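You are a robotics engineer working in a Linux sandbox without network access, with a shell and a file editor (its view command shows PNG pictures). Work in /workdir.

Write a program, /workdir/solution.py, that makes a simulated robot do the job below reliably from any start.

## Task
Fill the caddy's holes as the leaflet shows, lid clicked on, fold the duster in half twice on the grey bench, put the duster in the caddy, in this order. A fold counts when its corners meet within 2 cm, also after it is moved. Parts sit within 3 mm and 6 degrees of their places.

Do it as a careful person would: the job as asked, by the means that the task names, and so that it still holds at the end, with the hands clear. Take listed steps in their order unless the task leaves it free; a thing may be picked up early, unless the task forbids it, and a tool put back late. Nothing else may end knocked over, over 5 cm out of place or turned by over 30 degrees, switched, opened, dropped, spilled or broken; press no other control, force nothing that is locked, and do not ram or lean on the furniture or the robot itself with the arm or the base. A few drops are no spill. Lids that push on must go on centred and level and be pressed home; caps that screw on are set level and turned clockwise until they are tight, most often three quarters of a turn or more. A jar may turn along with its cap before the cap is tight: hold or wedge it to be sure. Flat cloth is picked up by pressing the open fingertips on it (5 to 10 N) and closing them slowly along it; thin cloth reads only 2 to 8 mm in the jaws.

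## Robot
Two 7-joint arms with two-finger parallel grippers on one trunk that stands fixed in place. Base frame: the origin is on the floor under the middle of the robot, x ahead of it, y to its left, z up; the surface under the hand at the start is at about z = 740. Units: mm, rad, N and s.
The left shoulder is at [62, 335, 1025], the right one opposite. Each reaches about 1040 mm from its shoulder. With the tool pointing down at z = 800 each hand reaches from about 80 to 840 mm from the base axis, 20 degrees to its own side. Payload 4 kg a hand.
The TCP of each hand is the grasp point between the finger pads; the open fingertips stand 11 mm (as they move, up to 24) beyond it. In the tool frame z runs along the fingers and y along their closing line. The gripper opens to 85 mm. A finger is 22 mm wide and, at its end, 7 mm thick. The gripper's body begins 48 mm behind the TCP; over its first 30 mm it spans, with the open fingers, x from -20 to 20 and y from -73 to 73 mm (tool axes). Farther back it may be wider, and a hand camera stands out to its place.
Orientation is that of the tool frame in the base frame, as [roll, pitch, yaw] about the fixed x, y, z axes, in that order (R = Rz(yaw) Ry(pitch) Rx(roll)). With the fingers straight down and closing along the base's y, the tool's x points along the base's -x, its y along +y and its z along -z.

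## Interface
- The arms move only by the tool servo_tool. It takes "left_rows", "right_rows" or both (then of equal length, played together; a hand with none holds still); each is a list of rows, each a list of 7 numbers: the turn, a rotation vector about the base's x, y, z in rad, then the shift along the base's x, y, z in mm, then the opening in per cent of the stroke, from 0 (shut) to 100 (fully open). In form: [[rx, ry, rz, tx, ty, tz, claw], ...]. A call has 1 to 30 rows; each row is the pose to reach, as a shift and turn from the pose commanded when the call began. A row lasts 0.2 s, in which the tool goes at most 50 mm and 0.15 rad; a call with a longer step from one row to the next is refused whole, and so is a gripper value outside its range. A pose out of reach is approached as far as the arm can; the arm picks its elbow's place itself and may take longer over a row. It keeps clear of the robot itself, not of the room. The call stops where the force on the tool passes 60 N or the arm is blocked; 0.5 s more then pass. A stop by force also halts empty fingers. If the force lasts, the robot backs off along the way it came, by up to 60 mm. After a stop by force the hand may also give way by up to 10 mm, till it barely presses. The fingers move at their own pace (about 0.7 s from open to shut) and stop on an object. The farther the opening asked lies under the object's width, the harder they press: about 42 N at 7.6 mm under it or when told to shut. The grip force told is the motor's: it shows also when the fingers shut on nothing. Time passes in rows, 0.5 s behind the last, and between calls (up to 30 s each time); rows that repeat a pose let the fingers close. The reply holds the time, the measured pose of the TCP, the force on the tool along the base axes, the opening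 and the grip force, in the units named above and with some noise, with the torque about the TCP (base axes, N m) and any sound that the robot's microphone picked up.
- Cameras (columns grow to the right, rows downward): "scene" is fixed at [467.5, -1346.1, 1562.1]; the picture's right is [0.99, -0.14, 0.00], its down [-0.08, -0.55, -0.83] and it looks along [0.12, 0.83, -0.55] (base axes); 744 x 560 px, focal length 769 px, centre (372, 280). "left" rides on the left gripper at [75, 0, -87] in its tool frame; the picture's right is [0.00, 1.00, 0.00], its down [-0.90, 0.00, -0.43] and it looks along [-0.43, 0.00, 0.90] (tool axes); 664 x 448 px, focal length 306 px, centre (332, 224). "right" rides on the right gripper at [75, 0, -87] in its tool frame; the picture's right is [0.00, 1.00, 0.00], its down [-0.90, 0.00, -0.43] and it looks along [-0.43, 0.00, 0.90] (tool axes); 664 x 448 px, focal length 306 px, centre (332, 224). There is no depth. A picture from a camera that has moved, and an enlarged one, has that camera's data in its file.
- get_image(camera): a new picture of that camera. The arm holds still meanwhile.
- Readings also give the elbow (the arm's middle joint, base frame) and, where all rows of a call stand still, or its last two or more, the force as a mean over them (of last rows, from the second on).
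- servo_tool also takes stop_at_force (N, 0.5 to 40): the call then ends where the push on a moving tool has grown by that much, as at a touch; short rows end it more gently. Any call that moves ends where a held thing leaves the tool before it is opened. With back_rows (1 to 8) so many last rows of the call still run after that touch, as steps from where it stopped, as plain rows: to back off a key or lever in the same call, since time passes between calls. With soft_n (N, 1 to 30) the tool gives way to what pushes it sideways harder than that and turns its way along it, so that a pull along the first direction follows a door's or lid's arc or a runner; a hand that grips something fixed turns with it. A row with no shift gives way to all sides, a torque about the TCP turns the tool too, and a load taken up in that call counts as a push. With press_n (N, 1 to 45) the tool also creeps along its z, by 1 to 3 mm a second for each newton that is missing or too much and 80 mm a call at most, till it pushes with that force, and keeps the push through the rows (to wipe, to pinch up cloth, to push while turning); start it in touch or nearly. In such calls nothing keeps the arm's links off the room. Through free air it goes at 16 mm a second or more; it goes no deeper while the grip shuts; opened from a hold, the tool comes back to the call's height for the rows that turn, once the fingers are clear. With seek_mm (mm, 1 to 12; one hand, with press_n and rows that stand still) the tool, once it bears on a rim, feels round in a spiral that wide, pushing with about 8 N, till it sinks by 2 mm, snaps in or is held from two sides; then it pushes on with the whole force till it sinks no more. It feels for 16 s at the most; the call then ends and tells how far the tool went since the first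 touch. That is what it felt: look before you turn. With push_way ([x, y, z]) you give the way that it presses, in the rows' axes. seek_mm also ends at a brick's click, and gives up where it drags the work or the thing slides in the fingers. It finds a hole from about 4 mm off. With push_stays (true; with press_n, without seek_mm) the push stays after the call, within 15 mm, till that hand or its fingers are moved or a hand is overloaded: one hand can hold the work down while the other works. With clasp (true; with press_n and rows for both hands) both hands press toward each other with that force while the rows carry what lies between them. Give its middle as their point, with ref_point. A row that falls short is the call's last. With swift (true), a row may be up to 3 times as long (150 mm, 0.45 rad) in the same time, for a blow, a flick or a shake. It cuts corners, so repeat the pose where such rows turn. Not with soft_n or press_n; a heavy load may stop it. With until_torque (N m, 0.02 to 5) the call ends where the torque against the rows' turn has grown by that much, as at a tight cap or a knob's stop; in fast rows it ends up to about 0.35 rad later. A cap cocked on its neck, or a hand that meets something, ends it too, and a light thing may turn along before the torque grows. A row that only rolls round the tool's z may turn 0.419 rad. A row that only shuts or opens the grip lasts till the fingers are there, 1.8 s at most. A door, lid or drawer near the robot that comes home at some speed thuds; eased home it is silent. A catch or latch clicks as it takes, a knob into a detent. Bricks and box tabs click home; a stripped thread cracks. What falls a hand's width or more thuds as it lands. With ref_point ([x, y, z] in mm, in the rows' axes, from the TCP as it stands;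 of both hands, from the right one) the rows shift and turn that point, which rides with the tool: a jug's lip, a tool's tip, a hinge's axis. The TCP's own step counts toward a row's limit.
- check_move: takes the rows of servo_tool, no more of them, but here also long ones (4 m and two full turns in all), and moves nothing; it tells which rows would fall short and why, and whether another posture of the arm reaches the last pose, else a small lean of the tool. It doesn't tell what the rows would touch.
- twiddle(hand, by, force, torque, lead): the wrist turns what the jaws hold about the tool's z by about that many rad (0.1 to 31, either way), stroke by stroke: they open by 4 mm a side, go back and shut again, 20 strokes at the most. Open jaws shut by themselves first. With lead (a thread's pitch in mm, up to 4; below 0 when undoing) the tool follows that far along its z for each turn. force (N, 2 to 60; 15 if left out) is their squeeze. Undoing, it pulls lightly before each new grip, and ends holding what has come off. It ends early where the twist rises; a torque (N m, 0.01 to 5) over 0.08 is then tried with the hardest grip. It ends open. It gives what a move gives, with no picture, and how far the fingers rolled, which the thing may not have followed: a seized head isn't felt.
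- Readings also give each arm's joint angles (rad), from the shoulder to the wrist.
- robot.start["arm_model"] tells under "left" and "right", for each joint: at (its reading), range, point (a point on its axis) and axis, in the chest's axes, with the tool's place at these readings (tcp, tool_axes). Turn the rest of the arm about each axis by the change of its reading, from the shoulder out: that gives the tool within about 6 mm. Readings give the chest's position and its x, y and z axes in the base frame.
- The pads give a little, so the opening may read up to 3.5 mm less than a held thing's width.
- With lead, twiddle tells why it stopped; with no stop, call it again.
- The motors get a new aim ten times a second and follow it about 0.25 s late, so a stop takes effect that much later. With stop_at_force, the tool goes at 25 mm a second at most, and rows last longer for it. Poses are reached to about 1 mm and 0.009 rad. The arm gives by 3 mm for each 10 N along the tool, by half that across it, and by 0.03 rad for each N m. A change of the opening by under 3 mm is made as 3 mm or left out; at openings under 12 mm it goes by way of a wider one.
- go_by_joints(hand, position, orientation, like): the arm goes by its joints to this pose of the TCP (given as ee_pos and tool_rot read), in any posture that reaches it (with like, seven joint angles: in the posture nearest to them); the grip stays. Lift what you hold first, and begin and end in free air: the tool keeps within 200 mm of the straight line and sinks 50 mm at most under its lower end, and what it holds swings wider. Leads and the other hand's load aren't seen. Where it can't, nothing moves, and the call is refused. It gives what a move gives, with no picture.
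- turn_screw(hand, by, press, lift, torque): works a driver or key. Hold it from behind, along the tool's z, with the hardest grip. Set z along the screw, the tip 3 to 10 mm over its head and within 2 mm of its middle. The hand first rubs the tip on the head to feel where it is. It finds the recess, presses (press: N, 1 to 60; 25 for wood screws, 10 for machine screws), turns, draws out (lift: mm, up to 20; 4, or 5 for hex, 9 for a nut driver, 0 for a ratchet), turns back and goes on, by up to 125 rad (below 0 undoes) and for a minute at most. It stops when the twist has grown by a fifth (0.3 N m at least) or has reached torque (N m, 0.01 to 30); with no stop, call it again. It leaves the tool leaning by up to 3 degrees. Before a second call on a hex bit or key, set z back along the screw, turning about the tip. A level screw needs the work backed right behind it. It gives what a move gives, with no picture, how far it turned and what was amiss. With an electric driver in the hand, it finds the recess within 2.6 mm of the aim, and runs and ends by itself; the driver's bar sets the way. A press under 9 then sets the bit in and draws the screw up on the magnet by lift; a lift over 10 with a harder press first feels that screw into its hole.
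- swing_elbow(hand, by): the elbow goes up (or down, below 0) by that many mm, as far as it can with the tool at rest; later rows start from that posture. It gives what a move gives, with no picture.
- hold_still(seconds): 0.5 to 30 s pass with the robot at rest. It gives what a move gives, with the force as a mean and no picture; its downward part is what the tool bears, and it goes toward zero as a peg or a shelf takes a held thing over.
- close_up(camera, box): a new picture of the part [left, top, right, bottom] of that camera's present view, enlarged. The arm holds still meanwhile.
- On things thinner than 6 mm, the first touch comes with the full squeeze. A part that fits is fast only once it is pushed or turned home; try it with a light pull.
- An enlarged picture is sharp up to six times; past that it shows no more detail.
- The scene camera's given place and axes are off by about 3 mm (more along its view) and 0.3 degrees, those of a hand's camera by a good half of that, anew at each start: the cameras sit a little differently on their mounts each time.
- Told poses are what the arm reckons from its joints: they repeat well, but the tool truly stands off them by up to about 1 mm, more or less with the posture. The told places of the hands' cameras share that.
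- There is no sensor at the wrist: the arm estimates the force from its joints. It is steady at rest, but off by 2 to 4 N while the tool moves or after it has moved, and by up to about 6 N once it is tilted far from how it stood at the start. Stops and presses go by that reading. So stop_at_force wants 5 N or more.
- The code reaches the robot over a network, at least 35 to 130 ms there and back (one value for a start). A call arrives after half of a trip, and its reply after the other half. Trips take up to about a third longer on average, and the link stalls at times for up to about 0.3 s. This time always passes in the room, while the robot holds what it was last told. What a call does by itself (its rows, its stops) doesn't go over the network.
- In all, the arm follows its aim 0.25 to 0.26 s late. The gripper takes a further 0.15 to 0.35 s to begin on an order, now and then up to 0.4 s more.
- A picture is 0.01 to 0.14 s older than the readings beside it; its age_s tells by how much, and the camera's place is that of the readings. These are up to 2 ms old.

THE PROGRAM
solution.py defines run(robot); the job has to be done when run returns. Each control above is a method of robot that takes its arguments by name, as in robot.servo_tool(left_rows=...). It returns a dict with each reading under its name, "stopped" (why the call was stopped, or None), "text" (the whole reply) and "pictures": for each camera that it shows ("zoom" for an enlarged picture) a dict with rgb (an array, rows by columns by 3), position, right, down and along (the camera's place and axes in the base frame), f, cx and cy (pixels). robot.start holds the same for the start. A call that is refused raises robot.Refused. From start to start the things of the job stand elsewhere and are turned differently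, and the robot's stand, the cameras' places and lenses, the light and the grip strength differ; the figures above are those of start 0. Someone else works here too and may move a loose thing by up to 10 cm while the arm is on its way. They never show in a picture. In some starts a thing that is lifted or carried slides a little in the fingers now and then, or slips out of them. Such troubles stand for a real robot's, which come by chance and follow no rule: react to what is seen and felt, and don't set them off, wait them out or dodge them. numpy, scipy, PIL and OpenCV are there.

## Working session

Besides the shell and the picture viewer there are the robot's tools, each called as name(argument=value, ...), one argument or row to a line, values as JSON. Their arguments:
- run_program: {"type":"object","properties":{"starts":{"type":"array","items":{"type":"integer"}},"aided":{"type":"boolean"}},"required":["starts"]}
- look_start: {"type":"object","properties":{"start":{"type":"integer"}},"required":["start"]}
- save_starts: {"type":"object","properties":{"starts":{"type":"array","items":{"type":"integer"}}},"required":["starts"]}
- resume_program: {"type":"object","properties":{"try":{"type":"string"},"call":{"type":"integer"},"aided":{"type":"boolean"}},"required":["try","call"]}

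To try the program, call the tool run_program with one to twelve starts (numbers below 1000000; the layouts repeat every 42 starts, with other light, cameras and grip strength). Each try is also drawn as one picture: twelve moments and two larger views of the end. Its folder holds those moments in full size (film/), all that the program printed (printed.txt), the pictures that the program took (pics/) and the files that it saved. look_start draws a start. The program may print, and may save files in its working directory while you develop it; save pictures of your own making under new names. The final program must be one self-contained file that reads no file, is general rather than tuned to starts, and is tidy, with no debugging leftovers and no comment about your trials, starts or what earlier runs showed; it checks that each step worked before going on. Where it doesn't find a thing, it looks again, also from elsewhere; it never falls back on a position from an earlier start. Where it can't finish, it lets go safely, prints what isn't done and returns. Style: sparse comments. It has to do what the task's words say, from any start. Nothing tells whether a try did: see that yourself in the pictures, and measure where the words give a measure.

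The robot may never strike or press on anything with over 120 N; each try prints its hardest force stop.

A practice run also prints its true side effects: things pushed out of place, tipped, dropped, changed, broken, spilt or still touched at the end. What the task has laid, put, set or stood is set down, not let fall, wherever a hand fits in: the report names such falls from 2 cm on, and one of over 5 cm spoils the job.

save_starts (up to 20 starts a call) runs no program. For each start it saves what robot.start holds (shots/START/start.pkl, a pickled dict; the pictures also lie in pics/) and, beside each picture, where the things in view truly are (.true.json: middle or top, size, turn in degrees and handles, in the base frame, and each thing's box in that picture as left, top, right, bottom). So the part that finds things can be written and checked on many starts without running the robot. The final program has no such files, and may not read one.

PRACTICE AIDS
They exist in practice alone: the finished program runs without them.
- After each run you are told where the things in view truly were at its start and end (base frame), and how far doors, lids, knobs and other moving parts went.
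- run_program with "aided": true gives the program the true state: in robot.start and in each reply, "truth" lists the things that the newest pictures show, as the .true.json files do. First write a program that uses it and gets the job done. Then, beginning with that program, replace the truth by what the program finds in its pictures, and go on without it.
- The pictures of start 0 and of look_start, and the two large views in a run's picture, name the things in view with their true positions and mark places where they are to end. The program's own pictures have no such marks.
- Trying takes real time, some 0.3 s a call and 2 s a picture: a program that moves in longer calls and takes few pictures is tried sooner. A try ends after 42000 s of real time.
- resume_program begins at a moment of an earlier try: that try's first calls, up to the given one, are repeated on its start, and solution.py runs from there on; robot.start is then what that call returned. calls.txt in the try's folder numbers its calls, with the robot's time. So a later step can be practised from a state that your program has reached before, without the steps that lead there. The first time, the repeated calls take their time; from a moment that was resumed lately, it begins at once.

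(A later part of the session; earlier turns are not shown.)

View /workdir/tmp/a.png

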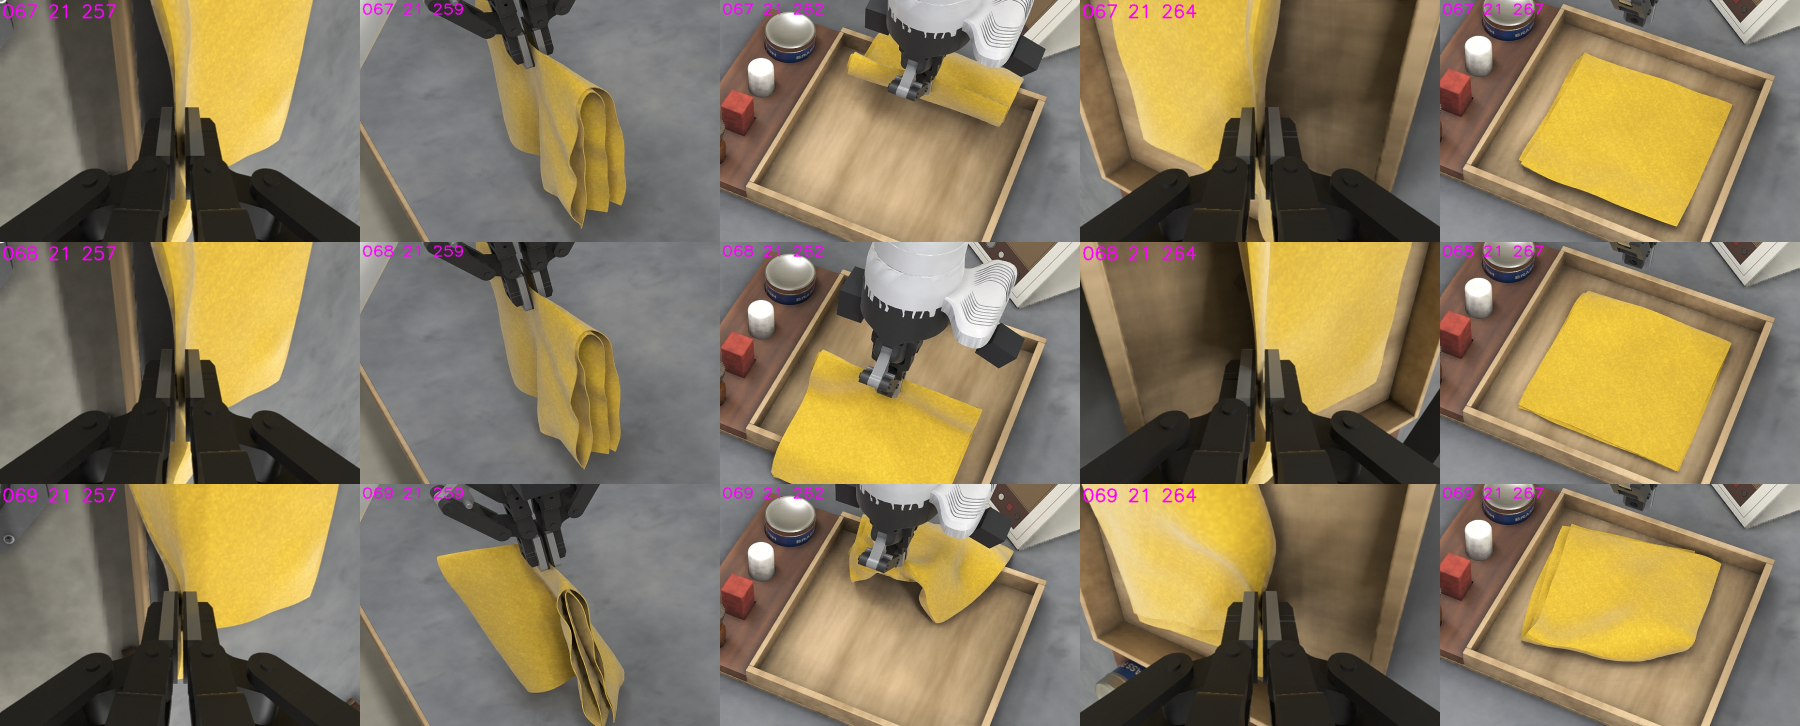

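```bash
cd /workdir; cp src/g_duster.py tmp/g_foldunder.py; cp src/f_cloth.py tmp/f_foldunder.py; cat dev/ed.py dev/mock.py tmp/m1.py tmp/stub_full.py dev/folds.py; grep -n "^def \|^class \|^[A-Z_]* = \|    def " src/b_vision.py; sed -n '/^class View/,/^def /p' src/b_vision.py
```

```text
def sub(f,a,b,n=1):
    import glob
    if len(f)==1: f=glob.glob('/workdir/src/%s_*.py'%f)[0]
    s=open(f).read(); assert a in s,(f,a); open(f,'w').write(s.replace(a,b,n))
def between(f,a,b,new):
    import glob
    if len(f)==1: f=glob.glob('/workdir/src/%s_*.py'%f)[0]
    s=open(f).read(); i=s.index(a); j=s.index(b,i) if b else len(s); open(f,'w').write(s[:i]+new+s[j:])
import os; os.environ['OPENBLAS_NUM_THREADS']='1'
import sys; sys.path.insert(0,'/workdir/dev')
import env
from env import *
LOG=[]
def _note(*a): LOG.append(' '.join('%.2f'%x if isinstance(x,float) else str(x) for x in a))
env.note=_note; env.cnote=env.zoom_scene=env.tipinfo=lambda *a:None
Rig.call=env._call0
class Mock:
    class Refused(Exception): pass
    def __init__(s):
        s.j={h:plain_posture(h,*PARK[h]) for h in HANDS}; s.w={h:85. for h in HANDS}; s.t=0; s.start=s.state(); s.worst=0; s.gap=999
    def state(s):
        d={'stopped':None,'clock':s.t,'text':''}
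        for h in HANDS:
            _,_,p,R=chain(h,s.j[h]); d.update({h+'_ee_pos':p,h+'_tool_rot':Rotation.from_matrix(R).as_euler('xyz'),h+'_width':s.w[h],h+'_ft_force':[0,0,0],h+'_joint angles':s.j[h]})
        u=unit(d['right_ee_pos']-d['left_ee_pos']); d['left_ft_force']=3*u; d['right_ft_force']=-3*u
        return d
    def servo_tool(s,**a):
        for h in HANDS:
            if h+'_rows' in a:
                _,_,p,R=chain(h,s.j[h]); rows=np.array(a[h+'_rows']); n=len(rows)
                assert np.linalg.norm(np.diff(np.r_[np.zeros((1,3)),rows[:,3:6]],axis=0),axis=1).max()<=50
                js=rehearse(h,s.j[h],[(p+r[3:6],turn(r[:3])@R) for r in rows]); s.j[h]=js[-1]; s.w[h]=max(2,rows[-1,6]*.85); s.worst=max(s.worst,*map(joint_strain,js))
        s.t+=.5+.2*n
        return s.state()
    def swing_elbow(s,hand,by): s.j[hand]=plain_posture(hand,*chain(hand,s.j[hand])[2:]); return s.state()
    def go_by_joints(s,hand,like,**k): s.j[hand]=np.array(like); return s.state()
def outline_of(poly):
    o=Outline.__new__(Outline); P=np.array(list(poly)+[poly[0]],float)[:,:2]
    if cv2.contourArea(P.astype(np.float32),True)<0: P=P[::-1]
    run=np.r_[0,np.cumsum(np.linalg.norm(np.diff(P,axis=0),axis=1))]
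    o.points=np.stack([np.interp(np.arange(0,run[-1],2),run,a) for a in P.T],1)
    m=cv2.moments(o.points.astype(np.float32)); o.area=m['m00']; o.middle=np.array([m['m10'],m['m01']])/o.area; o.whole=True
    def tip(i):
        (_,b,_),(_,a,_)=o.arm(i,-4,-44),o.arm(i,4,44); ang=(bearing(b)-bearing(a))%(2*math.pi)
        return Tip(o.points[i],bearing(-a-b),ang,1+2*abs(ang-math.pi/2),i)
    o.tip=tip
    return o
def rect(f,a,b): return out_of(f,[(a,b),(-a,b),(-a,-b),(a,-b)])
def setup(s):
    p=layout(s); p.rig=Rig(Mock()); p.heap=np.array(p.box)[:,:2]; d=Duster(p); p.heap=np.zeros((0,2)); LOG.clear(); return p,d
import sys; sys.path.insert(0,'/workdir/dev')
from mock import *
import time
class FO:
    def __init__(s,*a,**k): pass
    def corner(s,c,w): return Tip(c[:2],c[2],1.57,1,0)
def one(s):
    t0=time.time(); p,d=setup(s); stage='fold1'; t1=time.time()-t0
    R=Outline; p.picture=lambda h:__import__('types').SimpleNamespace(without=lambda x:0); p.rig.peer=lambda *a:0
    try:
        o=outline_of(rect(d.square,156,156)); env.Outline=FO
        d.look=lambda z=0:o; d.middle=d.square[:2]
        e=d.fold(); stage='fold2'
        L=[outline_of(rect(d.packet,78,78)),outline_of(rect(ahead(e,-78),78,156))]; d.look=lambda z=0:L.pop()
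        c=d.fold_again(e); stage='stow'
        d.stow(c); stage='ok'
    except Failed as e: stage+=' '+str(e)+' '+' | '.join(l for l in LOG if 'FAULT' in l)
    env.Outline=R
    pit=[l.split('] ')[-1] for l in LOG if l.startswith('pinched')]
    return '%d %s %s %s w%.1f %.0f/%.0fs'%(s,d.strip,''.join(pit).replace('0.0','0').replace('-0,','0,').replace('-0]','0]').replace(' ',''),stage,p.rig.robot.worst,t1,time.time()-t0), plan_im(p,[rect(d.strip,156,78),rect(d.packet,78,78)],str(s))
if __name__=='__main__':
    import multiprocessing as mp; ims=[]
    for r,im in mp.Pool(2).imap(one,[int(a) for a in sys.argv[1:]] or range(42)): print(' '.join(r.split())[:230]); ims.append(im)
    sheet(ims,6,300)
import os; os.environ['OPENBLAS_NUM_THREADS']='1'
import sys; sys.path.insert(0,'/workdir/dev')
import load; load.load(globals())
def run(robot):
    place=restore(robot) if robot.start['clock']>1 else None
    if place is None:
        place=Workplace(Rig(robot))
        place.find_parts(place.survey())
        f=Filler(place)
        import io
        with contextlib.redirect_stdout(io.StringIO()):
            for n in PARTS:
                try: f.fit(n)
                except Failed as e: note('FAILED',e)
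        for h in HANDS: place.park(h)
        checkpoint(place,'filled')
    d=Duster(place)
    for attempt in range(7):
        try:
            edge=d.fold()
            if edge is None: continue
            checkpoint(place,'once%d'%attempt,(d.middle,edge))
            attempt=99; c=d.fold_again(edge); checkpoint(place,'twice',(d.middle,c))
            d.stow(c); place.overlook(d.middle,300); cnote(d,'END'); break
        except Failed as e: note('TROUBLE',e); d.hands.let_go(d.square[:2])
        if attempt==99: break
import re,glob,sys,json,numpy as np
for f in sorted(glob.glob(f'/workdir/runs/{sys.argv[1]}*/notes.txt')):
    t=open(f).read(); k=max(t.find('CHECKPOINT filled'),t.find('restored'))
    if k<0: continue
    out=[]
    for l in t[k:].split('\n'):
        m=re.match(r'\[(\d+) t\d+\] (\w+) ?(.*)',l)
        if not m: continue
        n,tag,r=m.groups(); q=re.search(r'(\[\[.*?\]\]) sides',r)
        if q:
            c=np.array(json.loads(q[1])); d=sorted(int(np.linalg.norm(c[i]-c[j])) for i in range(4) for j in range(i))
            d=[x for x in d if x<100]
            if len(d)==6: d=['K%d'%d[-1]]
            if tag=='LOOK': out.append('=>%s%s'%(r[6:9],d or ''))
            elif tag in('half','END') or len(sys.argv)>2: out.append('%s%s'%(tag,d or ''))
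        elif tag=='PASS': w=r.split(' |')[0].split(' ',3); out.append('\n %s %.1f c%s %s'%(n,float(w[1]),w[2],re.sub(r'\((\d), (\d+)\)',r'\1:\2',w[3])))
        elif tag=='pinched': w=json.loads(re.findall(r'\[.*?\]',r)[1]); out.append('' if 1<min(w) and max(w)<4.5 else 'w%s'%w)
        elif tag=='span': out.append('s%d'%float(r.split()[0]))
        elif tag=='lower': out.append('%d %s'%(float(r.split()[0]),[int(float(a)*57.3) for a in re.findall(r'\), ([\d.]+)\)',r)]))
        elif tag in('box','TROUBLE','X'): out.append(tag+' '+re.sub(r'\.\d(?!\d)','',r.replace('the ',''))[:60])
    print(f.split('/')[3],re.sub(' +',' ',' '.join(out)).replace(', ',',').replace("'",''))
1:class View:
4:    def __init__(self, picture, cast=None):
16:    def balance(self, cast, bench=None):
32:    def ride(self, pos, axes, width, offset):
43:    def blank(self, points):
48:    def without(self, things, heap=()):
61:    def yellow(self):
70:    def project(self, points):
74:    def rays(self, pixels):
78:    def on_level(self, pixels, z):
82:    def scale(self, point):
86:    def shows(self, points):
89:    def tensor(self, blur):
101:def sample(image, pixels):
108:TONES = {
124:def likeness(tones, low, high):
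129:class Shape:
132:    def __init__(self, profile=()):
137:    def edge(self, points, tangents, face, other_face):
142:    def line(self, a, b, count, face=UP, other_face=UP):
146:    def frame(self, middle, half, z, count):
152:    def ring(self, radius, z, count, end=0, middle=(0, 0)):
157:    def spot(self, tone, points, facing=UP):
162:    def facing(self, view, origins, axes):
170:    def covered(self, points, eye):
180:    def outline(self, view, origins, axes, every=1):
196:    def edge_votes(self, view, origins, axes, blur, every=1):
206:    def tone_votes(self, view, origins, axes):
215:    def tone_score(self, views, origins, axes):
219:    def edge_score(self, views, origins, axes, blur, every=1):
223:    def score(self, views, origins, axes, blur, every=1):
227:def standing(z=BENCH_Z, rest=np.eye(3), pivot=(0, 0, 0)):
229:    def poses(rows):
236:def lattice(*ranges):
240:def refine(shape, views, poses, row, units, coarse, fine=0.5):
256:def search(shape, views, poses, rows, units, coarse, fine=0.5, tries=3):
258:    def in_chunks(function, some):
275:PAD_BIAS = np.array([-0.1, 0.0, -0.2])
276:FRONT = (1, 0, 0)
277:BENCH_HALF = np.array([360.0, 620.0])
279:TRAY_MIDDLE = np.array([0.0, 42.0])
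280:HOLES = {"can": np.array([-74.0, -113.0]), "stick": np.array([-8.0, -113.0]),
284:def bar_shape():
295:def block_shape(holes=tuple(HOLES)):
306:def caddy_shape():
311:def leaflet_point(x, rise):
315:def leaflet_shape():
323:def bench_shape():
330:SHAPES = {
345:PARTS = tuple(SHAPES)
348:def pad_shape(width):
360:def mount_offset(views, width):
class View:
    """A picture with its camera. Its tones are log red/green, blue/green and brightness against the bench."""

    def __init__(self, picture, cast=None):
        self.rgb = np.ascontiguousarray(picture["rgb"], np.uint8)
        self.origin = np.array(picture["position"], float)
        self.frame = np.array([picture["right"], picture["down"], picture["along"]], float).T
        self.f = float(picture["f"])
        self.centre = np.array([picture["cx"], picture["cy"]], float) - 0.5
        self.size = np.array(self.rgb.shape[1::-1])
        self.open = np.ones(self.rgb.shape[:2], np.float32)
        self.log = np.log(self.rgb.astype(np.float32) + 8)
        self.tensors = {}
        self.balance(cast)

    def balance(self, cast, bench=None):
        red, green, blue = cv2.split(cv2.GaussianBlur(self.log, (0, 0), 0.8))
        tones = np.dstack([red - green, blue - green, green])
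        low, high = bench or ((400, -600), (800, 500))
        pixels = np.dstack(np.meshgrid(np.arange(0, self.size[0], 6), np.arange(0, self.size[1], 6)))
        ground = self.on_level(pixels, BENCH_Z)[..., :2]
        some = tones[::6, ::6]
        grey = np.all(np.abs(some[..., :2] - (0 if cast is None else cast)) < (0.14 if cast is None else 0.06), -1)
        grey &= some[..., 2] > 4.2
        chosen = grey & np.all((ground > low) & (ground < high), -1)
        if chosen.sum() < 100:
            chosen = grey if grey.sum() >= 100 else np.ones_like(grey)
        usual = np.median(some[chosen], 0)
        self.cast = usual[:2] if cast is None else cast
        self.tones = tones - np.float32([*self.cast, usual[2]])

    def ride(self, pos, axes, width, offset):
        """Corrects the place of a hand's camera and blanks out its own fingers."""
        self.origin = self.origin + axes @ offset
        half, tip = width / 2, fingertip(width)
        boxes = [((-12, 12), (half - 1, half + 10), (tip - 40, tip + 1)),
                 ((-12, 12), (half, half + 16), (tip - 45, tip - 6)),
                 ((-19, 19), (half + 2, half + 36), (tip - 62, tip - 37)),
                 ((-20, 20), (0, 75), (-70, -47))]
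        for box, side in itertools.product(boxes, (1, -1)):
            self.blank(pos + (lattice(*box) * [1, side, 1]) @ axes.T)

    def blank(self, points):
        """Leaves out the part of the picture that a convex thing with these points covers."""
        pixels = np.clip(self.project(points), -5000, 5000).astype(np.int32)
        self.open = cv2.fillConvexPoly(self.open.copy(), cv2.convexHull(pixels), 0.0)

    def without(self, things, heap=()):
        """This view with these things left out, and the yellow that reaches these places on the bench."""
        view = copy.copy(self)
        if len(heap):
            labels = cv2.connectedComponents(cv2.dilate(self.yellow().astype(np.uint8), np.ones((3, 3))))[1]
            pixels = self.project(np.c_[heap, np.full(len(heap), BENCH_Z + 14)])
            columns, rows = pixels[np.all((pixels > 0) & (pixels < self.size - 1), 1)].astype(int).T
            view.open = self.open * ~(np.isin(labels, labels[rows, columns]) & (labels > 0))
        for points in things:
            if np.all((points - self.origin) @ self.frame[:, 2] > 5):
                view.blank(points)
        return view

    def yellow(self):
        """Where the picture shows the duster."""
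        red, blue, light = cv2.split(self.tones)
        sure = (blue < -0.6) & (red < 0.4) & (light > -0.9) & (self.open > 0)
        likely = (blue < -0.33 - 0.3 * np.maximum(red - 0.1, 0)) & (red < 0.42)
        count, labels = cv2.connectedComponents(likely.astype(np.uint8), connectivity=4)
        votes = np.bincount(labels[sure], minlength=count)
        return likely & (votes > max(30, 0.03 * votes.max()))[labels]

    def project(self, points):
        local = (np.asarray(points) - self.origin) @ self.frame
        return self.f * local[..., :2] / np.maximum(local[..., 2:], 1e-3) + self.centre

    def rays(self, pixels):
        flat = (np.asarray(pixels, float) - self.centre) / self.f
        return np.concatenate([flat, np.ones_like(flat[..., :1])], -1) @ self.frame.T

    def on_level(self, pixels, z):
        rays = self.rays(pixels)
        return self.origin + rays * (z - self.origin[2]) / np.minimum(rays[..., 2:], -1e-3)

    def scale(self, point):
        """Pixels to a millimetre at this point."""
        return self.f / max((np.asarray(point) - self.origin) @ self.frame[:, 2], 30.0)

    def shows(self, points):
        return sample(self.open, self.project(points)) > 0.9

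    def tensor(self, blur):
        step = max(0, round(2 * math.log2(max(blur, 0.1) / 0.8)))
        if step not in self.tensors:
            blur = 0.8 * 2 ** (step / 2)
            fine = max(0.7, blur / 2)
            smooth = cv2.GaussianBlur(self.log, (0, 0), fine)
            gx, gy = (cv2.Sobel(smooth, cv2.CV_32F, i, 1 - i, scale=0.125) for i in (1, 0))
            products = np.dstack([(a * b).mean(2) for a, b in ((gx, gx), (gx, gy), (gy, gy))])
            self.tensors[step] = cv2.GaussianBlur(products, (0, 0), blur) * 9 * math.hypot(fine, 0.8) * blur
        return self.tensors[step]


def sample(image, pixels):
```

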